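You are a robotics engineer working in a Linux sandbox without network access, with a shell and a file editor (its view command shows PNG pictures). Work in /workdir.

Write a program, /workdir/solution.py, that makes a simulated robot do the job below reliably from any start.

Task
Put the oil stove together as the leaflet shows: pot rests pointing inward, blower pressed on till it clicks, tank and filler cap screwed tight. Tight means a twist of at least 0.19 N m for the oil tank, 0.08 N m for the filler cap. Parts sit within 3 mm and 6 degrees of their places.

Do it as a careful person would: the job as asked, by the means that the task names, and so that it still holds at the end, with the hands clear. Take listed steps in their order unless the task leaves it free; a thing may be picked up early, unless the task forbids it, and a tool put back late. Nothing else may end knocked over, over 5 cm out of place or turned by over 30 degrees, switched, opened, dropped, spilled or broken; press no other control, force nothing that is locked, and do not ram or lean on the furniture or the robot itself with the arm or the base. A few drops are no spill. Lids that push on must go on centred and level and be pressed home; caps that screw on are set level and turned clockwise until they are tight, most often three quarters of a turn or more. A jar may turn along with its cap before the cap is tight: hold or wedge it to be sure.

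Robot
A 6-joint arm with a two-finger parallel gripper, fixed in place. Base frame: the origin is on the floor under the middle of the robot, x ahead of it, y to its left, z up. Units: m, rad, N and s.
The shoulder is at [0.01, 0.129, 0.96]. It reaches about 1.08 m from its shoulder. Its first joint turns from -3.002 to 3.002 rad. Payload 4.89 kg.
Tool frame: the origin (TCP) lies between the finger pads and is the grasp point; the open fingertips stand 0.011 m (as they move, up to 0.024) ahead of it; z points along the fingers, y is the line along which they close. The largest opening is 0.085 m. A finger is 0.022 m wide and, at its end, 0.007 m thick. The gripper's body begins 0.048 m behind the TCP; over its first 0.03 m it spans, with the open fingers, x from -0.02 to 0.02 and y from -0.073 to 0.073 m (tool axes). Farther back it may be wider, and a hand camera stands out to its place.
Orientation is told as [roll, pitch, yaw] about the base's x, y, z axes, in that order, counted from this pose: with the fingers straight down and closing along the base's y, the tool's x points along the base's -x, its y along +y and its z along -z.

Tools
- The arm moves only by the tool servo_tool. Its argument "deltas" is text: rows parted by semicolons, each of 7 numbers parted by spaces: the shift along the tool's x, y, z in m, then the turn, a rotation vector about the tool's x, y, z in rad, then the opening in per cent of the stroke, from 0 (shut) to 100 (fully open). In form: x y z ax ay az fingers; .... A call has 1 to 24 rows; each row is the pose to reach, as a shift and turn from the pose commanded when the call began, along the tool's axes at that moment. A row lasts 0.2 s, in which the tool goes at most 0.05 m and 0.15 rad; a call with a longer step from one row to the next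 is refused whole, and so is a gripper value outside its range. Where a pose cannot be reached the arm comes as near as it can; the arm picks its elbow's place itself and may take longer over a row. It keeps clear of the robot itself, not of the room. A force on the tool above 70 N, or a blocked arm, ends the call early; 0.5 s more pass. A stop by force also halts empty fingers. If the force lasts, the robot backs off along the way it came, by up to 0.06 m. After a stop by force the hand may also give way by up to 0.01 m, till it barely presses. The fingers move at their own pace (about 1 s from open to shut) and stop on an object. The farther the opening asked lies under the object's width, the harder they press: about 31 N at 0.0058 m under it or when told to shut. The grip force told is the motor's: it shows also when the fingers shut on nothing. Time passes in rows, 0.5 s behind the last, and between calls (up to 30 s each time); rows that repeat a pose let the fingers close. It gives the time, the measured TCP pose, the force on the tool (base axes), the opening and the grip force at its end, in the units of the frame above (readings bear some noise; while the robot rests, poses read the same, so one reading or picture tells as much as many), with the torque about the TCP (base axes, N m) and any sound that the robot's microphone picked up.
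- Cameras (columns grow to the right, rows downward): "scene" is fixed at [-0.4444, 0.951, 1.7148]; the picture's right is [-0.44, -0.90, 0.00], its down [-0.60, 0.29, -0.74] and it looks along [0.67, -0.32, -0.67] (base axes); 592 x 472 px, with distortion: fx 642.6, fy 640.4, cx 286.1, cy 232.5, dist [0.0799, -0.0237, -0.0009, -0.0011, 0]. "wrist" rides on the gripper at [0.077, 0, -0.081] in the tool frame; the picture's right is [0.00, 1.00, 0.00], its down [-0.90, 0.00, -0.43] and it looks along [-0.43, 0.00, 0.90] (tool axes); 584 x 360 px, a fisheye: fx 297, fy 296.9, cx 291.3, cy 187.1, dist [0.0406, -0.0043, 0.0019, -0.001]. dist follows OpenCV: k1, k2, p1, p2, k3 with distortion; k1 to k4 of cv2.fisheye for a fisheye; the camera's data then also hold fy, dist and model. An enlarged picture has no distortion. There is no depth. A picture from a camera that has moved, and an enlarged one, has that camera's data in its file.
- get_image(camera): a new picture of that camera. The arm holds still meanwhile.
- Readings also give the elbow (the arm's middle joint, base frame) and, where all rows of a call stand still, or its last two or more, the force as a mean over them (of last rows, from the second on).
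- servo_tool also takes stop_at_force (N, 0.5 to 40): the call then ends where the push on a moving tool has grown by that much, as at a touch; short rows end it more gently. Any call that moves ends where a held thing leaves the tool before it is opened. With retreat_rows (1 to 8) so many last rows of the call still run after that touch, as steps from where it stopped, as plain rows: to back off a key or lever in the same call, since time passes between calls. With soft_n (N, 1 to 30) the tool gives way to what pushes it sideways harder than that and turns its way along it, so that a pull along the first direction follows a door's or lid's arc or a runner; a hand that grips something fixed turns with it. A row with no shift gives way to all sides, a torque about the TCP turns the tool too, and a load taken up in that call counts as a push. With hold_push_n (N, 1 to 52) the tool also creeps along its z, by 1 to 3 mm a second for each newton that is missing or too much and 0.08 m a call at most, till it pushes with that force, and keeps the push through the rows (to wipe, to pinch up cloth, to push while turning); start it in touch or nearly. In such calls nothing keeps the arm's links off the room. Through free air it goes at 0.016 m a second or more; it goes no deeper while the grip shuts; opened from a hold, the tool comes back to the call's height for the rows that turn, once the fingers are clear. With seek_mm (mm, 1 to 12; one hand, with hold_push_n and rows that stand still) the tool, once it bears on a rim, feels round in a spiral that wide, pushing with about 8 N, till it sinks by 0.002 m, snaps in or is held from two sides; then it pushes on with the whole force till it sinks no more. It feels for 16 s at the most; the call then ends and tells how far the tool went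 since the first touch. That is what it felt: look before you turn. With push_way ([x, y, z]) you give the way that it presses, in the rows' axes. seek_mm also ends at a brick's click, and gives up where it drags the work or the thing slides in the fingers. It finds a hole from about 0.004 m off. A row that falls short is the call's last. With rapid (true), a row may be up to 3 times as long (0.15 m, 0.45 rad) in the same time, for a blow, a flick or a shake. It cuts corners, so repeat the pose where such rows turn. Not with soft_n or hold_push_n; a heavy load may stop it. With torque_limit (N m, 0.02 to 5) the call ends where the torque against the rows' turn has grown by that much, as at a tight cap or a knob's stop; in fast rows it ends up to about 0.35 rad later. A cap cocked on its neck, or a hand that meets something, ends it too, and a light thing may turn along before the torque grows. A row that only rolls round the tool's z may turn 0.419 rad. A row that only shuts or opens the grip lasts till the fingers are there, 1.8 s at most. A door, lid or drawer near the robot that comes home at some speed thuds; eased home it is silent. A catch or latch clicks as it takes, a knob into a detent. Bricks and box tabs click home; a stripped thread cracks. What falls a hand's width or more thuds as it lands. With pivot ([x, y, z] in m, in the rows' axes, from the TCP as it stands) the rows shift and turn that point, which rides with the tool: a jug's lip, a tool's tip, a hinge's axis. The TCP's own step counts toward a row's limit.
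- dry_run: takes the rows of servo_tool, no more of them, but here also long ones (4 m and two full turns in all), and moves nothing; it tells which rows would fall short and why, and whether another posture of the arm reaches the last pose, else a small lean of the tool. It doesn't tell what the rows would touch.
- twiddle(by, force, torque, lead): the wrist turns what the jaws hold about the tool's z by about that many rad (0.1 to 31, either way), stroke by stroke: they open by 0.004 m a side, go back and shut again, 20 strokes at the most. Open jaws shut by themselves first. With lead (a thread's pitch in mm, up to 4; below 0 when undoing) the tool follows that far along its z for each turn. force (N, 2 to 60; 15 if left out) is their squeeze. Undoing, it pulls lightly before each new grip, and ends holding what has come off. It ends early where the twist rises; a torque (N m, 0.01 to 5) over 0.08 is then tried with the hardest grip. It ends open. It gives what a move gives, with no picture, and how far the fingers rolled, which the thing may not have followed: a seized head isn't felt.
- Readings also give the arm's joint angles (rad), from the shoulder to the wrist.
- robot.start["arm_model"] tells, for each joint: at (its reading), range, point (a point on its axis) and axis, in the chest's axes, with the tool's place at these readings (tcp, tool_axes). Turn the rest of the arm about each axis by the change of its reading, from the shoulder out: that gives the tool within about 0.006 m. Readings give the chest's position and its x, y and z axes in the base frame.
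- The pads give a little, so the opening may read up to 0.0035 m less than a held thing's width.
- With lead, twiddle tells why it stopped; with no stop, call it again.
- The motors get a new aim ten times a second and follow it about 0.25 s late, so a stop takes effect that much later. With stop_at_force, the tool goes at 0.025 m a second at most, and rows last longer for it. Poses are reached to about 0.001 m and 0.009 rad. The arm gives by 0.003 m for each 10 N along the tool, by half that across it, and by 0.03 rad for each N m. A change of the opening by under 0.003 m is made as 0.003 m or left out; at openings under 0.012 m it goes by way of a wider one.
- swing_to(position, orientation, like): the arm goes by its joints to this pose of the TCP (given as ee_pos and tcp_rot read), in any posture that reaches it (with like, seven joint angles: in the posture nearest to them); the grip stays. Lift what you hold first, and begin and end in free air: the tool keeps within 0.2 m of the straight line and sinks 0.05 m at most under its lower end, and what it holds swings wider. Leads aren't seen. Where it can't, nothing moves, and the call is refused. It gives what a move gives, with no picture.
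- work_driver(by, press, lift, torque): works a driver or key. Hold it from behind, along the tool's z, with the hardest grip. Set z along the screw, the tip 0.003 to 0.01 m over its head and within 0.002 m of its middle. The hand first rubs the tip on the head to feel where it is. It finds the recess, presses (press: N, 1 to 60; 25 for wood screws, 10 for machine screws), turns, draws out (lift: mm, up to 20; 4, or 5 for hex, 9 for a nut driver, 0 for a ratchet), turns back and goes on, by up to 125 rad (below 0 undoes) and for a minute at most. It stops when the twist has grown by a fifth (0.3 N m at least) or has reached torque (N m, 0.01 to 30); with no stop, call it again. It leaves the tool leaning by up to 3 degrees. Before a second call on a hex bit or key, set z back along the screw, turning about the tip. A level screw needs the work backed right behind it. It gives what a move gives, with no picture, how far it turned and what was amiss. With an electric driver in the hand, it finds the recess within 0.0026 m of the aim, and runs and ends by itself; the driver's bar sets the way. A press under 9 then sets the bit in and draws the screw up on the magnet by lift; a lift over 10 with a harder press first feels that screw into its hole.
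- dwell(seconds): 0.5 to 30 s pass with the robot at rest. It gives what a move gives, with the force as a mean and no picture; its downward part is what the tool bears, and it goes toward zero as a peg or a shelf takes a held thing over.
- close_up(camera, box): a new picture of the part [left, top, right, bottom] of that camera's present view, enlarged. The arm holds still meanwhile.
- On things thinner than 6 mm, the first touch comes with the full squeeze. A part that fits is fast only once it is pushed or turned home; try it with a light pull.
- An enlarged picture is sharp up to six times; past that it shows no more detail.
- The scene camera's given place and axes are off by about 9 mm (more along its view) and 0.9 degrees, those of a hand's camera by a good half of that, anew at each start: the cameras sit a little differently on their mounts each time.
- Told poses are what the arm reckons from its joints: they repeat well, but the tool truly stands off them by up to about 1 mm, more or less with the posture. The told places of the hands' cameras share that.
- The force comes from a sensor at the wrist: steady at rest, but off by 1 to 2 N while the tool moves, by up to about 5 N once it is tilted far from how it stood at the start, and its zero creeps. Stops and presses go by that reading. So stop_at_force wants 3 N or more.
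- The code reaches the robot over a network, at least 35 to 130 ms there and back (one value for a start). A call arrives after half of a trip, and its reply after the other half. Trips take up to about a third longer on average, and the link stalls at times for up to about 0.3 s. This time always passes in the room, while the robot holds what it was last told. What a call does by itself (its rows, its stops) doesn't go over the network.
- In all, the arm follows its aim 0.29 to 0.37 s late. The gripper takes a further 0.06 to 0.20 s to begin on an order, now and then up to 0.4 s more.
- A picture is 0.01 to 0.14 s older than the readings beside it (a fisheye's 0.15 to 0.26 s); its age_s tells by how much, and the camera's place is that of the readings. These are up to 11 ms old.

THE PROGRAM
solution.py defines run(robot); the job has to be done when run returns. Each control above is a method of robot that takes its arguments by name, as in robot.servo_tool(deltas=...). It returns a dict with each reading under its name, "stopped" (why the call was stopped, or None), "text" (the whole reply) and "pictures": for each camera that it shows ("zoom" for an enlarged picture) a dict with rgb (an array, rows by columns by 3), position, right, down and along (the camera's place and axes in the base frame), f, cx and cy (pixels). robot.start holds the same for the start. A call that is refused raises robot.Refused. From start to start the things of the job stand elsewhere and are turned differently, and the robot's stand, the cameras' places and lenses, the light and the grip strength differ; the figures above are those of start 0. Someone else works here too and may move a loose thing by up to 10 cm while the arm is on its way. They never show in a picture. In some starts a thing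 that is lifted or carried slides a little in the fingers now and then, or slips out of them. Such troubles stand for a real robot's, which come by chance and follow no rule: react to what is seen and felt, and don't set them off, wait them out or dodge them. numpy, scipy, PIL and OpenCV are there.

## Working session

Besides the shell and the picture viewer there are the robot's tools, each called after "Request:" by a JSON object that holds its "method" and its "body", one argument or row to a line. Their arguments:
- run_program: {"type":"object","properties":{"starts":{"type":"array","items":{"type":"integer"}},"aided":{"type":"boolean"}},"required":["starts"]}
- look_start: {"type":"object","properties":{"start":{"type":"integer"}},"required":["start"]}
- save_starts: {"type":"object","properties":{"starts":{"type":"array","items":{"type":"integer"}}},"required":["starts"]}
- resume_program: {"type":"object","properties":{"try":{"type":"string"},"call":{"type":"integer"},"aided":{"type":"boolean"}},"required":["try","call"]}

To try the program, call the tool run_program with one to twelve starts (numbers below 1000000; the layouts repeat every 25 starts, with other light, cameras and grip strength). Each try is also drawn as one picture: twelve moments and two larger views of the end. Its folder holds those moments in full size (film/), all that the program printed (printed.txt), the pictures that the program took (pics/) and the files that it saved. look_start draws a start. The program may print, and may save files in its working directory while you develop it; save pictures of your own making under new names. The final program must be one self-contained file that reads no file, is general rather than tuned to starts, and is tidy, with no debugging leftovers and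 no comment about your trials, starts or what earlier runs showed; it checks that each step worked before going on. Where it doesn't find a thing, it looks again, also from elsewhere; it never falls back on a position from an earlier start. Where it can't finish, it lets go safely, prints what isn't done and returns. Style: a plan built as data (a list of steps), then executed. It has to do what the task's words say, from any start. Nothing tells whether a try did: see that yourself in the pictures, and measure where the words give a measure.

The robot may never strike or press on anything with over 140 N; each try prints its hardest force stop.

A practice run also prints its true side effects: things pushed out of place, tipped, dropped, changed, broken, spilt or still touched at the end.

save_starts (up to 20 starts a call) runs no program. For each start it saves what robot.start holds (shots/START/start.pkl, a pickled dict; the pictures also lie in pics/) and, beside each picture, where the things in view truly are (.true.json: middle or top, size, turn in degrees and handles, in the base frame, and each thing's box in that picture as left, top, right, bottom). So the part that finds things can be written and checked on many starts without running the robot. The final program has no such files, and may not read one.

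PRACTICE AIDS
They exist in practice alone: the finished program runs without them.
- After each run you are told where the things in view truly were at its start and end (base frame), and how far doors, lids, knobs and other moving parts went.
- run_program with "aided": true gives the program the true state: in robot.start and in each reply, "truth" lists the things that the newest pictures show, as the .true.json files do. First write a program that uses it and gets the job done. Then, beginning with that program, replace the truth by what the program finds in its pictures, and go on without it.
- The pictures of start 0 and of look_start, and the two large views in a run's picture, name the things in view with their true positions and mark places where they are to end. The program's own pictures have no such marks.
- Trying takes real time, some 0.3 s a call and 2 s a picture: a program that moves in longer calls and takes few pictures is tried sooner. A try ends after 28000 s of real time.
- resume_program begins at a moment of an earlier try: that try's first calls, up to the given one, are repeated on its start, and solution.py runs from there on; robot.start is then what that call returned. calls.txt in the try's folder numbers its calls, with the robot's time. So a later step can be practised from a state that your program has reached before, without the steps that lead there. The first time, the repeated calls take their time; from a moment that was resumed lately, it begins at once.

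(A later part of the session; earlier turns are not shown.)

```bash
cd /workdir; cat src/90_job.py
```

```text
# ----------------------------------------------------------------------------------------- job

TRIES = 8
MOST_TURNS = 6


class Job:
    """Carries out the steps of the plan."""

    def __init__(self, robot):
        self.arm = Arm(robot)
        self.bench = Bench(self.arm.kinematics)
        self.planner = Planner(self.bench)
        self.hand = Hand(self.arm, self.bench)
        self.eyes = Eyes(robot, self.hand)
        self.troubles = (Setback, robot.Refused)
        self.step = PLAN[0]
        self.unchecked = set({step.part: step for step in PLAN}.values())  # for being out of reach when they come
        self.source = None   # where the held part was taken from
        self.hanging = 0.0   # the upward force on the tool while that part hangs free over its seat

    def done(self, step):
        return any(thing.step is step for thing in self.bench.things)

    def free_seats(self, step):
        carriers = [thing for thing in self.bench.named(step.onto) if thing.step or thing.name == "base"]
        taken = [thing.pose[:3, 3] for thing in self.bench.named(step.part) if thing.step]
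        seats = [carrier.pose @ seat for carrier in carriers for seat in step.seats]
        return [seat for seat in seats if all(norm(seat[:3, 3] - place) > 0.01 for place in taken)]

    def seat_under(self, part, step):
        """The seat that a part has entered, if any."""
        for seat in self.free_seats(step):
            x, y, z = part.pose[:3, 3] - seat[:3, 3]
            if np.hypot(x, y) < 4 * MM and -5 * MM < z < step.entry - 2 * MM and lean(part.pose) < 8 * DEG:
                return seat
        return None

    # Single actions

    def grasp(self, part, move):
        part.pose, self.source, self.arm.grip = move.source, move.source, move.grip.opening
        self.hand.travel(part.pose @ move.grip.tool @ shift(z=-move.grip.back))
        self.eyes.see_loose(part)
        try:
            self.hand.take(part, move.grip)
        except Setback:
            self.planner.mishaps.append(part.pose @ move.grip.tool)
            raise

    def lift(self):
        """Raises the held part until all of it is seen to be off the bench; one that is held by its end swings down."""
        hand = self.hand
        for _ in range(5):
            if hand.creep(self.bench.kinematics.within_reach(shift(z=LIFT) @ self.arm.pose), 14, 5 * MM):
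                raise Setback(f"the {hand.release().name} is caught on something")
            with contextlib.suppress(Setback):
                self.eyes.see_held(self.eyes.look(), 0.6)
                if apply(hand.held.pose, hand.held.shape.corners)[:, 2].min() > self.bench.z + LIFT / 2:
                    return
        self.eyes.see_held(self.eyes.look())

    def pick_up(self, part, move, step, seats, rests):
        """Takes a part off the bench; returns its move, planned anew if it has shifted in the fingers."""
        self.grasp(part, move)
        self.lift()
        slid, swung = gap(move.grip.tool, self.hand.grip.tool)
        if slid > 8 * MM or swung > 8 * DEG:
            takes = {self.hand.grip: (0.0, move.source)}
            move = (self.planner.next_move(part, takes, seats, step, rests)
                    or self.planner.way_down(part, self.hand.grip, move.source))
            log("replanned", move.final, move.grip.tool, move.goal)
        return move

    def set_down(self, goal):
        """Carries the held part to a pose on the bench, and lets go of it there."""
        hand = self.hand
        hand.travel(hand.holding(shift(z=LIFT) @ goal))
        with contextlib.suppress(Setback):
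            self.eyes.see_held(self.eyes.look())
        hand.glide(hand.holding(shift(z=LIFT) @ goal))
        hand.creep(hand.holding(shift(z=4 * MM) @ goal), 6, 4 * MM)
        hand.creep(hand.holding(shift(z=-4 * MM) @ goal), 4, 0.8 * MM)
        log("put down", hand.held.pose[2, 3] - goal[2, 3], self.arm.force)
        hand.held.pose = goal
        return hand.release()

    def line_up(self, step, carrier, seat):
        """Holds the part just over a seat of its carrier, by sight."""
        hand, hover = self.hand, shift(z=step.entry + HOVER)
        hand.travel(hand.holding(hover @ carrier.pose @ seat))
        for _ in range(3):
            view = self.eyes.look()
            self.eyes.see_held(view)
            if not self.eyes.see_carrier(carrier, [view]):
                raise Setback(f"the {carrier.name} is not where it was")
            distance, angle = gap(self.arm.pose, hand.holding(hover @ carrier.pose @ seat))
            if distance < 1.5 * MM and angle < 0.02:
                break
            hand.glide(hand.holding(hover @ carrier.pose @ seat))
        self.hanging = self.arm.force[2]
        hand.home_in(hand.holding(shift(z=step.entry + 2.5 * MM) @ carrier.pose @ seat))

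    def insert(self, step, goal, seek):
        """Lowers the held part onto its seat, feeling round for it if told to; returns whether it went in."""
        hand = self.hand
        hand.creep(hand.holding(shift(z=-4 * MM) @ goal), 6, 1.5 * MM)
        log("inserted", inv(goal) @ hand.held.pose, self.arm.force)

        def is_in():
            return hand.held.pose[2, 3] - goal[2, 3] < ((THREAD + step.entry) / 2 if step.twist else 4 * MM)

        if not is_in():
            self.eyes.see_held(self.eyes.look())
        if not is_in():
            hand.push([self.arm.pose] * 6, 11)
            log("pushed", inv(goal) @ hand.held.pose, self.arm.force, tail(self))
        if not is_in() and seek:
            hand.push([self.arm.pose] * 2, 11, seek_mm=3)
            log("pushed seek", inv(goal) @ hand.held.pose, self.arm.force, tail(self))
        return is_in()

    def bring_to_seat(self, step, carrier, seat):
        for number in range(4):
            self.line_up(step, carrier, seat)
            if self.insert(step, carrier.pose @ seat, seek=number > 0):
                return
            self.hand.glide(self.hand.holding(shift(z=step.entry + HOVER) @ carrier.pose @ seat))
        raise Setback(f"the {step.part} does not go onto its seat")

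    def press(self, step):
        """Presses the held part home: in the fingers, and then from above if they cannot hold against it."""
        hand, self.arm.heard = self.hand, ""
        for force in np.array([0.4, 0.55, 0.7]) * step.press:
            if "snap" not in self.arm.heard:
                hand.push([self.arm.pose] * 6, force)
                log("press", force, hand.held.pose, self.arm.force, self.arm.heard)
        fast = hand.pull_holds(self.hanging)
        if not fast:
            hand.creep(shift(z=-10 * MM) @ self.arm.pose, 5, 1 * MM)
        part = hand.release()
        if not fast:
            self.arm.heard = ""
            hand.press_on(part, step.press)
            if "snap" not in self.arm.heard:
                raise Setback(f"the {part.name} has not clicked")

    def screw(self, step, move):
        """Turns the held part clockwise, stroke by stroke, until it is tight."""
        hand, part, resists, turned = self.hand, self.hand.held, False, 0.0
        first = shift(z=move.goal[2, 3] - part.pose[2, 3]) @ self.arm.pose
        while turned < MOST_TURNS * 2 * np.pi:
            if not resists:
                resists = hand.wring(move.stroke, 1.5 * step.twist)
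                if not turned and not hand.pull_holds(self.hanging):
                    raise Setback(f"the thread of the {part.name} has not taken")
                hand.open()
            elif hand.tighten(move.stroke, 1.6 * step.twist + 0.06) > 1.3 * step.twist + 0.04:
                hand.glide(self.arm.pose @ shift(z=-hand.grip.back))
                return
            else:
                resists = False
            turned += max(hand.take_again(part, first), 1.0)
        raise Setback(f"the {part.name} does not get tight")

    # Steps

    def choose(self, step):
        """The part for a step and its next move: the farthest of those that need the fewest rests on their way."""
        parts = sorted((part for part in self.bench.named(step.part) if not part.step),
                       key=lambda part: (self.seat_under(part, step) is None, -norm(part.centre[:2])))
        seats = self.free_seats(step)
        if not parts or not seats:
            raise Setback(f"the {step.onto if parts else step.part} is not to be seen")
        for rests, part in itertools.product((0, 1, 2), parts):
            under, takes = self.seat_under(part, step), self.planner.takes(part, part.pose)
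            if move := self.planner.next_move(part, takes, seats if under is None else [under], step, (rests,)):
                if under is not None and move.final:
                    move.source = shift(z=part.pose[2, 3] - under[2, 3]) @ move.goal
                log("move", move.final, move.source, move.grip.tool, move.goal)
                return part, move
        raise Setback(f"the arm cannot get at the {step.part}")

    def fetch_early(self):
        """Brings in the parts that the growing stove would put out of the arm's reach."""
        for step in [step for step in PLAN if step in self.unchecked]:
            stove, seat = stove_before(step, self.bench.named("base")[0])
            later = Bench(self.bench.kinematics, self.bench.z, stove + self.bench.named("leaflet"))
            remote = [part for part in self.bench.named(step.part)
                      if not part.step and not Planner(later).takes(part, part.pose)]
            for part in remote:
                log("remote", part.name)
                if move := self.planner.next_move(part, self.planner.takes(part, part.pose), [seat], step, (1, 2)):
                    self.eyes.see_loose(self.set_down(self.pick_up(part, move, step, [seat], (1, 2)).goal))
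            if not remote:
                self.unchecked.remove(step)

    def fetch(self, step):
        """Gets a part into the hand in a way that suits its seat; returns the move that is left to make."""
        for _ in range(4):
            part, move = self.choose(step)
            if move.final and self.seat_under(part, step) is not None:
                self.grasp(part, move)
                return move
            move = self.pick_up(part, move, step, self.free_seats(step), (0, 1, 2))
            if move.final:
                return move
            self.eyes.see_loose(self.set_down(move.goal))
        raise Setback(f"the {step.part} cannot be taken in a way that suits its seat")

    def attempt(self, step):
        self.fetch_early()
        move = self.fetch(step)
        part, carrier = self.hand.held, self.bench.named(step.onto)[0]
        seat = inv(carrier.pose) @ move.goal
        if self.seat_under(part, step) is None:
            self.bring_to_seat(step, carrier, seat)
        elif not step.twist:
            self.insert(step, move.goal, seek=True)
        if step.press:
            self.press(step)
        elif step.twist:
            self.screw(step, move)
        else:
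            self.hand.release()
        if not (self.eyes.see_seated(part, carrier, seat, [self.eyes.look()])
                or self.eyes.see_seated(part, carrier, seat, self.eyes.circle(part.centre, 0.16, FOUR_SIDES))):
            raise Setback(f"the {part.name} does not sit right")
        part.step, part.seat = step, seat

    def let_go(self, step):
        """Leaves a held part on its seat or on the bench, and draws the hand back."""
        hand = self.hand
        if hand.held and self.seat_under(hand.held, step) is not None:
            hand.release()
        elif hand.held:
            self.set_down(self.planner.way_down(hand.held, hand.grip, self.source).goal)
        hand.withdraw()
        self.arm.set_grip(STROKE)

    def persist(self, title, action, remedy):
        """Tries an action until it works, with the remedy after each setback; returns whether it did."""
        for number in range(TRIES):
            try:
                if number:
                    remedy()
                action(number)
                return True
            except self.troubles as trouble:
                print(f"{title}: {trouble}")
        return False

    def begin(self):
        return self.persist("first look", lambda number: self.eyes.get_bearings(55 if number else 40),
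                            self.hand.withdraw)

    def do(self, step):
        def recover():
            point = self.arm.pose[:3, 3]
            self.let_go(step)
            self.eyes.look_for_things(point, step.part, self.free_seats(step))

        log("==", step.title, clock(self)); save(self, "state%d.pkl" % PLAN.index(step))
        self.step = step
        return self.done(step) or self.persist(step.title, lambda number: self.attempt(step), recover)

    def inspect(self):
        """Looks the stove over from all sides; parts that are seen to be out of place count as not done."""
        def look_over(number):
            views = self.eyes.circle(self.bench.named("base")[0].centre + [0, 0, 0.05], 0.22, FOUR_SIDES)
            for part in [thing for thing in self.bench.things if thing.step]:
                showing = in_sight(part, views, self.bench.besides(part))
                carrier = self.bench.named(part.step.onto)[0]
                if showing and not self.eyes.see_seated(part, carrier, part.seat, showing):
                    print(f"last look: the {part.name} does not sit right")
                    part.step = None

        log("== inspect", clock(self))
        self.persist("last look", look_over, self.hand.withdraw)
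        return all(self.done(step) for step in PLAN)

    def finish(self):
        """Leaves the hand empty and clear of everything."""
        def set_down_here():
            if self.hand.held:
                self.hand.creep(shift(z=self.bench.z - self.arm.pose[2, 3]) @ self.arm.pose, 5, 4 * MM)
                self.hand.open()

        self.persist("letting go", lambda number: self.let_go(self.step), set_down_here)


def run(robot):
    job = Job(robot); JOB[0] = job
    if job.begin():
        for _ in range(2):
            if not all(job.do(step) for step in PLAN) or job.inspect():
                break
    job.finish()
    left = [step.title for step in PLAN if not job.done(step)]
    print("Not done: " + "; ".join(left) if left else "The stove is put together.")
```

```bash
cd /workdir; cat src/80_hand.py src/50_bench.py src/70_plan.py
```

```text
# ---------------------------------------------------------------------------------------- hand

class Hand:
    """Moves the tool about the bench, with or without a part in its fingers."""

    def __init__(self, arm, bench):
        self.arm, self.bench = arm, bench
        self.held = None  # the part in the fingers
        self.grip = None  # the way in which it lies there

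    def holding(self, pose):
        """The tool's pose when the held part has this one."""
        return pose @ self.grip.tool

    def follow(self, poses, **options):
        stopped = self.arm.follow(poses, **options)
        if self.held:
            self.held.pose = self.arm.pose @ inv(self.grip.tool)
            if "left the tool" in (stopped or "") or self.arm.opening < self.grip.width - 5 * MM:
                part, self.held = self.held, None
                self.bench.things.remove(part)
                log("lost", part.pose, stopped, self.arm.opening, self.arm.heard)
                raise Setback(f"the {part.name} slipped out of the fingers")
        return stopped

    def travel(self, goal):
        """Takes the tool to a pose in free air, around everything; more slowly when it carries a part."""
        if not self.bench.kinematics.solve(goal)[1][0]:
            raise Setback("a pose is out of reach")
        way = self.bench.route(self.arm.pose, goal, self.arm.grip, self.held)
        if self.held:
            way = self.bench.lowered(self.arm.pose, way, self.arm.grip, self.held)
            way = resample([self.arm.pose, *way], 0.025, 0.12)
        stopped = self.follow(way)
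        if stopped or gap(self.arm.pose, goal)[0] > 8 * MM:
            raise Setback(f"the arm was held up on its way ({stopped})")

    def carry_over(self, pose):
        """Carries the held part to just so high over a pose that it would touch nothing if it had slid."""
        poses = np.array([shift(z=rise * MM) @ pose for rise in range(0, 90, 10)])
        room = self.bench.room(spheres_at(poses, self.held.shape.spheres + [0, 0, 0, 6 * MM]), self.bench.besides(self.held))
        self.travel(self.bench.kinematics.within_reach(self.holding(poses[np.argmax(room)])))

    def glide(self, goal):
        """A short straight move in free air."""
        stopped = self.follow(line(self.arm.pose, goal, 0.005, 0.06) + [goal], stop_at_force=20)
        if stopped:
            raise Setback(f"the arm was held up ({stopped})")

    def home_in(self, goal):
        """Takes out the arm's play: glides to the goal until the tool is measured to be there."""
        for _ in range(3):
            if gap(self.arm.pose, goal)[0] > 0.35 * MM:
                self.glide(goal)

    def creep(self, goal, force, step=2 * MM):
        """A slow straight move that ends at a touch; returns whether it did."""
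        return bool(self.follow(line(self.arm.pose, goal, step), stop_at_force=force))

    def push(self, poses, force, **options):
        """Goes through the poses while pushing straight down."""
        return self.follow(poses, hold_push_n=force, push_way=(-self.arm.pose[2, :3]).tolist(), **options)

    def withdraw(self):
        """Draws the open fingers back and up from where they are."""
        for back, up in (0.03, 0), (0, 0.08):
            goal = self.bench.kinematics.within_reach(shift(z=up) @ self.arm.pose @ shift(z=-back))
            self.follow(line(self.arm.pose, goal, 0.015))

    def take(self, part, grip):
        """Goes on to a part from the stand-off and shuts the fingers on it."""
        self.glide(part.pose @ grip.tool @ shift(z=-grip.back))
        if self.creep(part.pose @ grip.tool, 6, 5 * MM):
            raise Setback(f"the fingers met something on the way to the {part.name}")
        self.held, self.grip = part, grip
        self.shut()

    def shut(self):
        self.arm.grip = max(self.grip.width - 10 * MM, 0)
        self.follow([self.arm.pose])
        if abs(self.arm.opening - self.grip.width) > 2 * MM:
            self.arm.rest()
        log("gripped", self.arm.opening, self.grip.width)
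        if abs(self.arm.opening - self.grip.width) > 3 * MM:
            raise Setback(f"the {self.release().name} does not lie right between the fingers")

    def open(self):
        part, self.held = self.held, None
        self.arm.set_grip(self.grip.opening)
        return part

    def release(self):
        part = self.open()
        self.glide(self.arm.pose @ shift(z=-self.grip.back))
        return part

    def pull_holds(self, hanging):
        """Tries with a light pull whether the held part is fast; hanging is the force as it hangs free."""
        height = self.arm.pose[2, 3]
        for _ in range(12):
            rise = np.clip((self.arm.force[2] - hanging + 6) * ARM_GIVE / 2, 1 * MM, 3 * MM)
            self.follow([shift(z=rise) @ self.arm.pose] * 3)
            log("pull", self.arm.force[2] - hanging, self.arm.pose[2, 3] - height)
            if self.arm.pose[2, 3] > height + 4 * MM:
                break
            if self.arm.force[2] < hanging - 5:
                return True
        return False

    def wring(self, angle, twist):
        """One clockwise stroke about the held part's axis under a light push; returns whether it met this twist."""
        count = int(angle / 0.125) + 1
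        poses = [about_vertical(self.held.pose[:3, 3], -angle * (index + 1) / count) @ self.arm.pose
                 for index in range(count)]
        stopped = self.push(poses + poses[-1:], 4, torque_limit=twist)
        log("wring", angle, self.held.pose, self.arm.force, self.arm.torque, (stopped or "")[:50])
        return bool(stopped)

    def twist_on(self, part):
        """The wrist's reading of the twist about a part's axis."""
        lever = self.arm.pose[:3, 3] - part.pose[:3, 3]
        return self.arm.torque[2] + np.cross(lever, self.arm.force)[2]

    def tighten(self, angle, twist):
        """Turns the held part on in small steps until it takes this twist, and opens; returns the twist it took."""
        part, slack = self.held, self.twist_on(self.held)
        for _ in range(int(min(angle, 1.0) / 0.04)):
            self.follow([about_vertical(part.pose[:3, 3], -0.04) @ self.arm.pose] * 2)
            loaded = self.twist_on(part)
            log("snug", loaded - slack)
            if loaded - slack > twist:
                break
        self.open()
        log("twist", loaded - self.twist_on(part), self.arm.heard)
        return loaded - self.twist_on(part)

    def take_again(self, part, tool):
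        """Turns the open fingers back round a part to this pose of the tool and shuts them; returns the angle."""
        first, now = tool @ inv(self.grip.tool), self.arm.pose @ inv(self.grip.tool)
        axis, back = first[:3, 3], (heading(first) - heading(now) + 0.2) % (2 * np.pi) - 0.2
        self.follow([about_vertical(axis, -left) @ tool for left in np.linspace(back, 0, int(abs(back) / 0.13) + 2)])
        self.home_in(tool)
        log("again", inv(tool) @ self.arm.pose)
        self.held = part
        self.shut()
        return back

    def press_on(self, part, force):
        """Presses on the top of a part with the shut fingertips."""
        fingers = hand_spheres(0.0)[0]
        tips = apply(self.arm.pose, fingers[:, :3] * [1, 0, 1])
        top = apply(part.pose, np.array([0, 0, part.shape.corners[:, 2].max()]))
        touch = shift(*top - tips[np.argmin(tips[:, 2])] + [0, 0, fingers[0, 3]]) @ self.arm.pose
        self.withdraw()
        self.arm.set_grip(0.0)
        self.travel(shift(z=LIFT) @ touch)
        if self.creep(shift(z=-5 * MM) @ touch, 5):
            self.push([self.arm.pose] * 8, force)
        self.glide(shift(z=LIFT) @ touch)


# ------------------------------------------------------------------------------- keeping clear

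BENCH_HEIGHT = 0.74
WALL_BEHIND_LEAFLET = 0.22
AMPLE_ROOM = 25 * MM


def spheres_at(poses, spheres):
    centres = spheres[:, :3] @ poses[:, :3, :3].transpose(0, 2, 1) + poses[:, None, :3, 3]
    return np.dstack([centres, np.broadcast_to(spheres[:, 3], centres.shape[:2])])


class Bench:
    """What stands on the bench, and how near the robot would come to it."""

    def __init__(self, kinematics, z=BENCH_HEIGHT, things=()):
        self.kinematics, self.z, self.things = kinematics, z, list(things)
        self.inner = np.zeros((0, 2))  # places well inside the bench's edges

    def named(self, name):
        return [thing for thing in self.things if thing.name == name]

    def besides(self, *things):
        return [thing for thing in self.things if thing not in things]

    def move_stove(self, carrier, pose):
        """Gives a carrier a new pose; if it is the base, all that is on the stove goes with it."""
        motion = pose @ inv(carrier.pose)
        for thing in self.things:
            if thing is carrier or (carrier.name == "base" and thing.step):
                thing.pose = motion @ thing.pose

    def room(self, spheres, things):
        """For each row of spheres, the least room that the bench top and the things leave it."""
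        centres, radii = spheres[..., :3].reshape(-1, 3), spheres[..., 3].ravel()
        room = centres[:, 2] - self.z + 1 * MM
        for thing in things:
            local = apply(inv(thing.pose), centres)
            room = np.minimum(room, thing.shape.distances(local, radii + AMPLE_ROOM))
            if thing.name == "leaflet":
                room = np.minimum(room, WALL_BEHIND_LEAFLET - local[:, 0])
        return np.minimum((room - radii).reshape(spheres.shape[:2]).min(axis=1), AMPLE_ROOM)

    def free_spots(self, part):
        """Places to set a part down, well apart from each other; roomy, handy and near ones first."""
        spots = np.c_[self.inner, np.full(len(self.inner), self.z)]
        room = np.full(len(spots), 0.13)
        for thing, height in itertools.product(self.besides(part), (0.02, 0.08)):
            room = np.minimum(room, thing.shape.distances(apply(inv(thing.pose), spots + [0, 0, height]), 0.13))
        reach = norm(spots[:, :2] - self.kinematics.origin[:2], axis=1)
        costs = norm(spots - part.centre, axis=1) - 4 * room + 5 * np.maximum(abs(reach - 0.62) - 0.13, 0)
        chosen = []
        for spot in spots[[index for index in np.argsort(costs) if room[index] > 0.065]]:
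            if all(norm(spot - other) > 0.09 for other in chosen):
                chosen.append(spot)
        return [shift(*spot) for spot in chosen]

    def robot_spheres(self, poses, opening):
        """Hand and arm as spheres for each of the tool's poses, with a margin behind the fingers."""
        poses = np.reshape(poses, (-1, 4, 4))
        fingers, body = hand_spheres(opening)
        joints = self.kinematics.links(self.kinematics.solve(poses)[0])[0]
        mix = np.array([[4, 0, 0, 0], [3, 1, 0, 0], [2, 2, 0, 0], [1, 3, 0, 0], [0, 4, 0, 0],
                        [0, 2, 2, 0], [0, 0, 4.5, -0.5], [0, 0, 2, 2], [0, 0, 0, 4]]) / 4
        radii = np.array([85, 60, 60, 60, 70, 52, 58, 52, 68]) * MM
        links = np.dstack([mix @ joints, np.tile(radii, (len(poses), 1))])
        return np.hstack([spheres_at(poses, np.vstack([fingers, body + [0, 0, 0, 5 * MM]])), links])

    def moving_spheres(self, poses, start, opening, held):
        """The same, with the part that the tool holds at the start and a margin for it to slide."""
        spheres = self.robot_spheres(poses, opening)
        if not held:
            return spheres
        part = spheres_at(poses @ inv(start) @ held.pose, held.shape.spheres)
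        return np.hstack([spheres, part + [0, 0, -4 * MM, 8 * MM]])

    def route(self, start, end, opening, held=None):
        """The lowest way between two poses of the tool that keeps clear of everything."""
        kinematics, options = self.kinematics, []
        for top in max(start[2, 3], end[2, 3]) + np.array([0, 0.03, 0.06, 0.1, 0.14, 0.19, 0.25]):
            corners = [kinematics.within_reach(shift(z=top - pose[2, 3]) @ pose) for pose in (start, end)]
            way = [start]
            for corner in (*corners, end):
                if max(gap(way[-1], corner)) > 1 * MM or corner is end:
                    way += [*kinematics.sweep(way[-1], corner), corner]
            poses = np.array(resample(way, 0.015, 0.06))
            spheres = self.moving_spheres(poses, start, opening, held)
            room = self.room(spheres, self.besides(held))
            off_ends = [norm(spheres[..., :3] - spheres[i, :, :3], axis=2).min(axis=1) for i in (0, -1)]
            wanted = np.minimum(room[0] + 0.15 * off_ends[0], room[-1] + 0.15 * off_ends[1])
            spare = np.min(room - np.minimum(wanted - 2 * MM, 20 * MM))
            if spare >= 0:
                return way[1:]
            if room.min() > min(3 * MM, room[0] - 0.5 * MM):
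                options.append((spare, way[1:]))
        if not options:
            raise Setback("there is no clear way for the arm")
        return max(options, key=lambda option: option[0])[1]

    def lowered(self, start, way, opening, held):
        """A way let down wherever there is room to spare, so that a part has no height to fall from."""
        poses = np.array([start, *resample([start, *way], 0.02, 0.1)])
        low, sinking = poses.copy(), np.arange(1, len(poses) - 1)
        while len(sinking):
            trial = shift(z=-8 * MM) @ low[sinking]
            room = self.room(self.moving_spheres(trial, start, opening, held), self.besides(held))
            free = (room >= AMPLE_ROOM) & self.kinematics.solve(trial)[1]
            sinking = sinking[free]
            low[sinking] = trial[free]
        smooth = uniform_filter(maximum_filter(low[:, 2, 3], 3), 3)
        low[1:-1, 2, 3] = np.minimum(smooth, poses[:, 2, 3])[1:-1]
        return [pose for before, pose in zip(low, low[1:-1]) if max(gap(before, pose)) > 2 * MM] + way[-1:]


# ---------------------------------------------------------------------------------------- plan

@dataclass(eq=False)
class Step:
    title: str
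    part: str
    onto: str           # the thing that carries the part
    seats: list         # the poses in which the part may end, in that thing's frame
    entry: float        # how far above its seat the part first meets it
    press: float = 0.0  # the push that clicks it home
    twist: float = 0.0  # the twist that counts as tight


THREAD = 4.5 * MM  # how far above its seat a threaded part bears before it is turned
SOCKETS = [turn(z=quarter * 90 * DEG) @ shift(-84 * MM, 0, 54.7 * MM) for quarter in range(4)]

PLAN = [
    Step("air riser onto the peg", "riser", "base", [shift(z=30 * MM)], 20 * MM),
    Step("burner head into the riser", "head", "riser", [shift(z=56.3 * MM)], 13.7 * MM),
    Step("flame sleeve into the bowl", "sleeve", "base", [shift(z=30 * MM)], 40 * MM),
    *[Step(f"pot rest {number} into a socket, fin inward", "pot rest", "base", SOCKETS, 30.3 * MM)
      for number in (1, 2, 3, 4)],
    Step("blower pressed onto the spigot", "blower", "base", [shift(-165 * MM, 0, 29 * MM)], 21 * MM, press=35),
    Step("oil tank screwed onto the valve", "tank", "base", [shift(165 * MM, 0, 93 * MM)], 8 * MM, twist=0.19),
    Step("filler cap screwed onto the tank", "cap", "tank", [shift(z=83.5 * MM)], 10 * MM, twist=0.08),
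]


def stove_before(step, base):
    """The things that make up the stove when a step comes, and a seat for that step's part."""
    stove = [base]
    for earlier in PLAN[:PLAN.index(step) + 1]:
        carrier = next(thing for thing in stove if thing.name == earlier.onto)
        number = sum(thing.name == earlier.part for thing in stove)
        stove.append(Thing(earlier.part, carrier.pose @ earlier.seats[number]))
    return stove[:-1], stove[-1].pose
```

```bash
cd /workdir; cat src/60_grasps.py src/85_eyes.py
```

```text
# -------------------------------------------------------------------------------------- grasps

CAMERA = np.array([0.077, 0, -0.081])
SPINS = 24
STEEPEST = 62 * DEG
LIFT = 25 * MM
HOVER = 6 * MM


class Grip:
    """One way to hold a part: the tool's pose in the part's frame, and the width between the pads."""

    def __init__(self, name, tool, width, cost=0.0):
        shape = SHAPES[name]
        self.tool, self.width = tool, width
        self.opening = min(STROKE, width + (0.022 if width < 0.01 else 0.016))
        # How far the fingers draw back to be clear of the part.
        self.back = np.clip(fingertip(width) - apply(inv(tool), shape.corners)[:, 2].min() + 15 * MM, 0.04, 0.09)
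        # Whether the camera looks along the part, and sees neither its lean nor what is under it.
        sight = apply(tool, CAMERA) - [0, 0, shape.centre[2]]
        self.blind = abs(sight[2]) > np.cos(22 * DEG) * norm(sight)
        self.cost = cost + 0.3 * self.blind


def grips(name, width, holds, places=(np.eye(4),), cost=0.0):
    """Grips at these (height on the part, depth between the pads), at all leans about the closing line."""
    found, width = [], width * MM
    for (order, (height, bite)), place, degrees in itertools.product(enumerate(holds), places, range(-180, 180, 10)):
        tool = (place @ shift(z=height * MM) @ turn(y=degrees * DEG) @ FINGERS_DOWN
                @ shift(z=bite * MM - fingertip(width)))
        grip = Grip(name, tool, width, cost + 0.08 * order)
        poses = np.array([tool @ shift(z=-part * grip.back) for part in np.linspace(0, 1, 6)])
        spheres = spheres_at(poses, np.vstack(hand_spheres(grip.opening))).reshape(-1, 4)
        if np.min(SHAPES[name].distances(spheres[:, :3], spheres[:, 3] + 0.01) - spheres[:, 3]) > 3 * MM:
            found.append(grip)
    return found


BOTH_WAYS = (np.eye(4), turn(z=np.pi))
GRIPS = {
    "riser": grips("riser", 30, [(55, 15), (48, 10), (35, 6), (15, 8)]),
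    "head": grips("head", 39.8, [(18.3, 12), (18.3, 8), (18.3, 4)]) + grips("head", 21.2, [(0, 4)], cost=0.8),
    "sleeve": (grips("sleeve", 2.4, [(94, 12), (96, 7)], [way @ shift(y=43.5 * MM) for way in BOTH_WAYS])
               + grips("sleeve", 5, [(108, 13)], [way @ shift(y=42.3 * MM) for way in BOTH_WAYS], 0.7)),
    "pot rest": (grips("pot rest", 24.8, [(85, 15), (85, 8), (62, 6)], BOTH_WAYS)
                 + grips("pot rest", 24.8, [(52, 12), (54, 4)], [turn(z=90 * DEG) @ way for way in BOTH_WAYS], 0.4)
                 + grips("pot rest", 5.8, [(100, 12), (100, 6)], [shift(38 * MM) @ way for way in BOTH_WAYS], 0.8)),
    "blower": grips("blower", 54, [(58, 18), (52, 16), (52, 8), (72, 7), (40, 7)]),
    "tank": grips("tank", 56, [(56, 18), (46, 16), (46, 8), (64, 7), (28, 7), (12, 6)]),
    "cap": grips("cap", 33.8, [(8, 5), (9, 4), (10, 3.5), (7.5, 8), (3, 3)]),
}


def spun(name, pose):
    """All the poses in which a part would look the same as in this one."""
    count = SPINS if is_round(name) else 1
    return np.array([pose @ turn(z=2 * np.pi * i / count) for i in range(count)])


@dataclass
class Move:
    """Taking a part, as it lies in the source pose, with this grip and leaving it in the goal pose."""
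    cost: float
    grip: Grip
    source: np.ndarray
    goal: np.ndarray
    final: bool          # the goal is its seat
    stroke: float = 0.0  # how far the grip can turn it there


class Planner:
    """Chooses grips and resting places that the arm can reach without touching anything."""

    def __init__(self, bench):
        self.bench, self.kinematics = bench, bench.kinematics
        self.mishaps = []  # poses of the tool in which the fingers could not take a part

    def costs(self, part, grip, poses, lift):
        """How awkward it is to take or leave the part in each of these poses; infinite if impossible."""
        tools = poses @ grip.tool
        tilts = np.arccos(np.clip(-tools[:, 2, 2], -1, 1))
        costs, usable = np.full(len(tools), np.inf), np.flatnonzero(tilts < STEEPEST)
        if not len(usable):
            return costs
        tools = tools[usable]
        farther = tools.copy()
        farther[:, :2, 3] *= 1.005
        stages = np.array([tools, tools @ shift(z=-grip.back / 3), tools @ shift(z=-grip.back),
                           shift(z=lift) @ tools, farther])
        angles, within = self.kinematics.solve(stages)
        angles = angles.reshape(5, -1, 6)
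        within = within.reshape(5, -1).all(axis=0) & (np.ptp(angles, axis=0).max(axis=1) < 1)
        if within.any():
            spheres = [self.bench.robot_spheres(stages[stage, within], opening) for stage, opening in (
                (0, grip.opening), (1, grip.opening), (2, grip.opening), (0, grip.width), (3, grip.width))]
            room = self.bench.room(np.hstack(spheres), self.bench.besides(part))
            cost = tilts[usable[within]] + 0.05 * abs(angles[0, within, 5]) + 0.6 * np.exp(-abs(room) / (4 * MM))
            costs[usable[within]] = np.where(room > 2 * MM, cost, np.inf)
        return costs

    def takes(self, part, pose):
        """For each grip that can take the part from this pose: its cost, and the pose as it meets it."""
        poses, found = spun(part.name, pose), {}
        if part.name in REVERSIBLE and lean(pose) > 0.2:
            poses = np.vstack([poses, end_for_end(part.name, poses)])
        for grip in GRIPS[part.name]:
            tools, costs = poses @ grip.tool, self.costs(part, grip, poses, LIFT) + grip.cost
            for tool in self.mishaps:
                moved, leant = norm((tools - tool)[:, :3, 3], axis=1), norm((tools - tool)[:, :3, 2], axis=1)
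                costs += 2 * np.exp(-moved / 0.04 - leant) * (tools[:, :3, 1] @ tool[:3, 1]) ** 2
            if np.isfinite(costs.min()):
                found[grip] = costs.min(), poses[np.argmin(costs)]
        return found

    def best_move(self, part, takes, goals, lift, final):
        moves = []
        for grip, (cost, source) in takes.items():
            costs = self.costs(part, grip, goals, lift)
            if np.isfinite(costs.min()):
                moves.append(Move(cost + (1 + final) * costs.min(), grip, source, goals[np.argmin(costs)], final))
        return min(moves, key=lambda move: move.cost, default=None)

    def stroke(self, part, grip, seat, lift):
        """The longest clockwise turn that a grip can give a part on its seat: first pose, angle, cost."""
        poses = spun(part.name, seat)[::-1]
        costs = self.costs(part, grip, poses, lift)
        runs = [np.argmin(np.r_[np.roll(np.isfinite(costs), -first), False]) for first in range(SPINS)]
        first, count = np.argmax(runs), max(runs)
        if count < 4:
            return seat, 0.0, np.inf
        return poses[first], (count - 1) * 2 * np.pi / SPINS, np.roll(costs, -first)[:count].mean() + 3 / count

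    def seating(self, part, takes, seats, step):
        """The best move that brings the part straight to one of its seats, if there is one."""
        lift = step.entry + HOVER
        takes = {grip: take for grip, take in takes.items() if not grip.blind}
        if not step.twist:
            return self.best_move(part, takes, np.vstack([spun(part.name, seat) for seat in seats]), lift, True)
        moves = []
        for grip, (cost, source) in takes.items():
            if -grip.tool[2, 2] > np.cos(35 * DEG):
                goal, angle, turning = self.stroke(part, grip, seats[0], lift)
                if angle:
                    moves.append(Move(cost + 2 * turning, grip, source, goal, True, angle))
        return min(moves, key=lambda move: move.cost, default=None)

    def resting_places(self, part, upright):
        """Sets of poses in which to set a part down: upright, or lying with its top rather towards the robot."""
        spots = self.bench.free_spots(part)
        if upright:
            for spot in spots[:4]:
                poses = np.vstack([spun(part.name, spot @ turn(z=yaw) @ stance(part.name, UPRIGHT))
                                   for yaw in headings(part.name, UPRIGHT, 12)])
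                yield from [poses] if is_round(part.name) else [poses, *poses[::2, None]]
            return
        lying = [resting for resting in RESTING[part.name] if abs(resting[2, 2]) < 0.9][:3]
        for spot, degrees, resting in itertools.product(spots[:3], (180, 125, -125, 80, -80), lying):
            yaw = degrees * DEG - np.arctan2(resting[1, 2], resting[0, 2])
            yield spun(part.name, self.kinematics.facing(spot[:3, 3]) @ turn(z=yaw) @ stance(part.name, resting))

    def next_move(self, part, takes, seats, step, rests=(0, 1, 2)):
        """The first move of the shortest way to a seat, with one of these numbers of rests on the bench."""
        for count in rests if takes else ():
            if count == 0 and (move := self.seating(part, takes, seats, step)):
                return move
            for goals in self.resting_places(part, count == 1) if count else ():
                move = self.best_move(part, takes, goals, LIFT, False)
                if move and self.next_move(part, self.takes(part, move.goal), seats, step, range(count)):
                    return move
        return None

    def way_down(self, part, grip, source):
        """A move that gets a held part back onto the bench: where it came from if that is near, else anywhere."""
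        near = [source[None]] if gap(source, part.pose)[0] < 2 * LIFT else []
        for goals in itertools.chain(near, self.resting_places(part, True), self.resting_places(part, False),
                                     [source[None]]):
            if move := self.best_move(part, {grip: (0.0, source)}, goals, LIFT, False):
                return move
        raise Setback(f"there is no place to set the {part.name} down")


# ---------------------------------------------------------------------------------------- eyes

WIDE, NEAR = [110, 0, 474, 250], [146, 90, 438, 270]  # the parts of the camera's view that are enlarged

# Ways of looking at a point, as (spin, outward lean, sideways lean) of the tool in degrees.
ALL_ROUND = [(0, 25, 0), (90, 5, 22), (140, 15, -20), (0, -8, 0), (-90, 5, -22), (-140, 15, 20)]
FOUR_SIDES = [(0, 10, 0), (70, 10, 20), (0, -12, 0), (-70, 10, -20)]


class Eyes:
    """Keeps what is known about the bench up to date, with the hand's camera."""

    def __init__(self, robot, hand):
        self.robot, self.hand, self.arm, self.bench = robot, hand, hand.arm, hand.bench
        self.kinematics, self.mount, self.hue, self.surveys = hand.bench.kinematics, Mount(), None, 0
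        scene = robot.start["pictures"]["scene"]
        eye, along = np.array(scene["position"]), np.array(scene["along"])
        self.ahead = heading(self.kinematics.facing(eye + along * (self.bench.z - eye[2]) / along[2]))

    def look(self, box=NEAR):
        self.arm.rest()
        picture = self.robot.close_up(camera="wrist", box=box)["pictures"]["zoom"]
        return View(picture, self.mount, self.arm.pose, round(self.arm.opening, 3))

    def survey(self, span):
        """Views of the bench from well above it, over so many degrees to either side; other ones each time."""
        views, self.surveys = [], self.surveys + 1
        for index, degrees in enumerate(range(-span, span + 1, 10), self.surveys):
            out, tilt = (0.76, 10 * DEG) if index % 2 else (0.58, 0)
            pose = (shift(*self.kinematics.origin[:2]) @ turn(z=self.ahead + degrees * DEG)
                    @ shift(out, 0, self.bench.z + 0.36) @ turn(y=-tilt) @ FINGERS_DOWN)
            self.hand.travel(self.kinematics.within_reach(pose))
            views.append(self.look(WIDE))
        return views

    def circle(self, point, distance, angles):
        """Views of a point from around it."""
        views = []
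        for spin, outward, aside in np.array(angles) * DEG:
            pose = self.kinematics.facing(point) @ turn(x=aside, y=-outward) @ turn(z=spin) @ FINGERS_DOWN
            pose = self.kinematics.within_reach(pose @ shift(z=-distance))
            room = self.bench.room(self.bench.robot_spheres(pose, self.arm.grip), self.bench.things)[0]
            if room > 15 * MM and self.kinematics.solve(pose)[1][0]:
                self.hand.travel(pose)
                views.append(self.look(WIDE))
        return views

    def calibrate(self, base, views):
        """Finds how the camera really sits by fitting the base to views from many sides."""
        for reach in 5 * MM, 3 * MM:
            fit(base, views, self.bench.besides(base), on_bench(reach, "base", 4 * MM),
                camera_spread=[4 * MM] * 3 + [0.008] * 3)

    def get_bearings(self, span):
        """Finds the base, calibrates the camera on it, and finds everything else."""
        bench, self.mount = self.bench, Mount()
        views = self.survey(span)
        self.hue = bench_hue(views)
        carving = Carving(views, self.hue, bench.z)
        bench.inner, bench.things = carving.inner_places(), search("base", 1, carving, views, [], 0.2, 4 * MM)
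        if not bench.things:
            raise Setback("the base is not to be seen")
        base = bench.things[0]
        self.calibrate(base, views)
        bench.things += search("leaflet", 1, carving, views, [base], 0.4, 3 * MM)
        near = self.circle(base.centre, 0.17, ALL_ROUND)
        self.calibrate(base, views + near)
        self.confirm(base, near)
        self.calibrate(base, views + near)
        supports = [support_of(base, [view], []) for view in near]
        log("calibrated", np.array(supports), base.pose, self.mount.correction)
        if min(supports, default=0) < 0.4:
            raise Setback("the base does not look the same from all sides")
        bench.z, bench.things = base.pose[2, 3] - BASE_FEET, [base]
        self.take_stock(views + near)
        for leaflet in bench.named("leaflet"):
            self.ahead = heading(leaflet.pose)
        if self.missing():
            self.take_stock(self.survey(55))

    def missing(self):
        return [name for name, count in COUNTS.items() if len(self.bench.named(name)) < count]

    def take_stock(self, views):
        """Checks the loose things against these views, and searches the views for the missing ones."""
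        bench = self.bench
        for thing in [thing for thing in bench.things if not thing.step]:
            seen, others = Thing(thing.name, thing.pose), bench.besides(thing)
            showing = in_sight(thing, views, others)
            if not showing:
                continue
            support = support_of(thing, showing, others)
            if thing.name == "base" and settle(seen, showing, others, SURE, 0.5 * MM) > max(support, 0.45):
                bench.move_stove(thing, seen.pose)
            elif support < 0.45:
                log("gone", thing.name, view=showing[0])
                if thing.name == "base":
                    self.find_stove(thing, views)
                else:
                    bench.things.remove(thing)
        self.find_missing(views)

    def find_missing(self, views, leaning=False):
        bench = self.bench
        if self.missing():
            carving = Carving(views, self.hue, bench.z)
            for thing in bench.things:
                carving.explain(thing)
            for name in self.missing():
                found = search(name, COUNTS[name] - len(bench.named(name)), carving, views, bench.things,
                               SURE + 0.1 * leaning, leaning=leaning and name not in FIXTURES)
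                bench.things += found
                log("found", name, leaning, *[thing.pose for thing in found])
        log("missing", self.missing(), view=views[0])

    def find_stove(self, base, views):
        """Searches for a base that has been moved, with all that is on it."""
        for found in search("base", 1, Carving(views, self.hue, self.bench.z), views, [], 0.35):
            self.bench.move_stove(base, found.pose)

    def look_for_things(self, point, name, seats):
        """Looks around a point for what has changed; for what is missing, on these seats and over the whole bench."""
        views = self.circle(np.array([*point[:2], self.bench.z]), 0.26, FOUR_SIDES)
        if views:
            self.take_stock(views)
        if name in self.missing() and seats:
            self.look_on_seats(name, seats)
        if self.missing() or not views:
            views += self.survey(55)
            self.take_stock(views)
            self.find_missing(views, leaning=True)

    def look_on_seats(self, name, seats):
        """Looks whether a missing part is on one of its seats, however loosely."""
        views = self.circle(np.mean([apply(seat, SHAPES[name].centre) for seat in seats], axis=0), 0.2, FOUR_SIDES)
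        for seat in seats if views else ():
            part = Thing(name, shift(z=3 * MM) @ seat)
            fit(part, views, self.bench.things, [2 * MM, 2 * MM, 5 * MM, 0.04, 0.04, 0.04])
            support = fit(part, views, self.bench.things, [1 * MM] * 3 + [0.02] * 3)
            log("on seat?", support, inv(seat) @ part.pose, view=views[0])
            if support > SURE and name in self.missing():
                self.bench.things.append(part)

    def confirm(self, thing, views):
        """Fits a thing on the bench, the other way round if that suits it better; returns the support."""
        rated, others = [], self.bench.besides(thing)
        for order, pose in enumerate(lookalikes(thing, 4)):
            seen = Thing(thing.name, pose)
            support = settle(seen, views, others, SURE, 0.4 * MM)
            length = sum(len(Tracing(seen, view, others, 5000).points) for view in views)
            rated.append(((support - 0.4 - 0.04 * (order > 0)) * length, support, seen.pose))
        log("confirm", thing.name, np.array([entry[1] for entry in rated]), np.array([entry[0] for entry in rated]))
        _, support, thing.pose = max(rated, key=lambda entry: entry[0])
        return support

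    def see_loose(self, part):
        """Looks closely at a part that stands on the bench or loosely on its seat."""
        view, before = self.look(), part.pose
        support = self.confirm(part, [view])
        if part.name == "cap" and is_reversed(part, view):
            part.pose = end_for_end(part.name, part.pose)
        log("loose", support, inv(before) @ part.pose, view=view)
        if support < 0.5:
            self.bench.things.remove(part)
        if support < 0.5 or gap(before, part.pose)[1] > 20 * DEG:
            raise Setback(f"the {part.name} is not as it was")

    def see_held(self, view, least=0.35):
        """Fits the part in the fingers: as it was, unless it has clearly slid or swung."""
        part, grip = self.hand.held, self.hand.grip
        pads = self.arm.pose @ shift(z=fingertip(grip.width) - 12 * MM)

        def guess(slide, swing, droop=0):
            seen = Thing(part.name, pads @ turn(y=droop * DEG) @ inv(pads) @ part.pose)
            for share in (1, 0.3) if slide > 5 else (1,):
                spread = [slide * MM, 0.4 * MM, slide * MM, 0.005, 0.01 * swing if grip.blind else swing, 0.005]
                support = fit(seen, [view], self.bench.besides(part), share * np.array(spread), pads)
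            slid, swung = gap(inv(part.pose) @ pads, inv(seen.pose) @ pads)
            doubt = (slide > 1) * min(0.04 + 4 * slid + 0.7 * swung, 0.2)
            return support - doubt, support, seen.pose

        rated = [guess(0.4, 0.004), guess(2.5, 0.05), guess(7, 0.16), guess(12, 0.25)]
        if max(entry[1] for entry in rated) < 0.65:
            rated += [guess(7, 0.16, side * droop) for droop in (15, 30, 45, 60) for side in (1, -1)]
        before = part.pose
        _, support, pose = max(rated, key=lambda entry: entry[0])
        if support > least:
            part.pose, self.hand.grip = pose, Grip(part.name, inv(pose) @ self.arm.pose, grip.width)
        log("held", np.array([r[1] for r in rated]), inv(pads) @ pose @ inv(before) @ pads, view=view)
        if support <= least:
            raise Setback(f"the {part.name} is not in the fingers as it should be")

    def see_carrier(self, carrier, views):
        """Fits a thing that carries a part, as far as the views show it; returns False if it is not there."""
        others, rated = self.bench.besides(carrier), []
        for reach, swivel, doubt in (1 * MM, 0, 0), (4 * MM, 1, 0.08), (12 * MM, 1, 0.2):
            seen = Thing(carrier.name, carrier.pose)
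            spread = on_bench(reach, carrier.name, 0.5 * MM) * [1, 1, 1, 1, 1, swivel + 0.1]
            support = fit(seen, views, others, spread)
            rated.append((support - doubt, support, seen))
        _, support, seen = max(rated, key=lambda entry: entry[0])
        shown = len(Tracing(seen, views[0], others, 500).points)
        log("carrier", np.array([r[1] for r in rated]), shown, inv(carrier.pose) @ seen.pose, view=views[0])
        if support > 0.45:
            self.bench.move_stove(carrier, seen.pose)
        return support > 0.3 or shown < 100

    def see_seated(self, part, carrier, seat, views):
        """Fits a part that should be on this seat of its carrier; returns whether it is."""
        if not views:
            return False
        self.see_carrier(carrier, views)
        seat, others, rated = carrier.pose @ seat, self.bench.besides(part), []
        for reach, doubt in (0.7 * MM, 0), (4 * MM, 0.08):
            seen = Thing(part.name, seat)
            support = fit(seen, views, others, [reach] * 3 + [12 * reach] * 3)
            rated.append((support - doubt, support, seen.pose))
        _, support, part.pose = max(rated, key=lambda entry: entry[0])
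        log("seated", part.name, np.array([r[1] for r in rated]), inv(seat) @ part.pose, view=views[0])
        off = norm(part.centre - apply(seat, part.shape.centre))
        return support > 0.4 and off < 2.8 * MM and lean(part.pose) < max(5 * DEG, 3 * MM / part.shape.radius)
```

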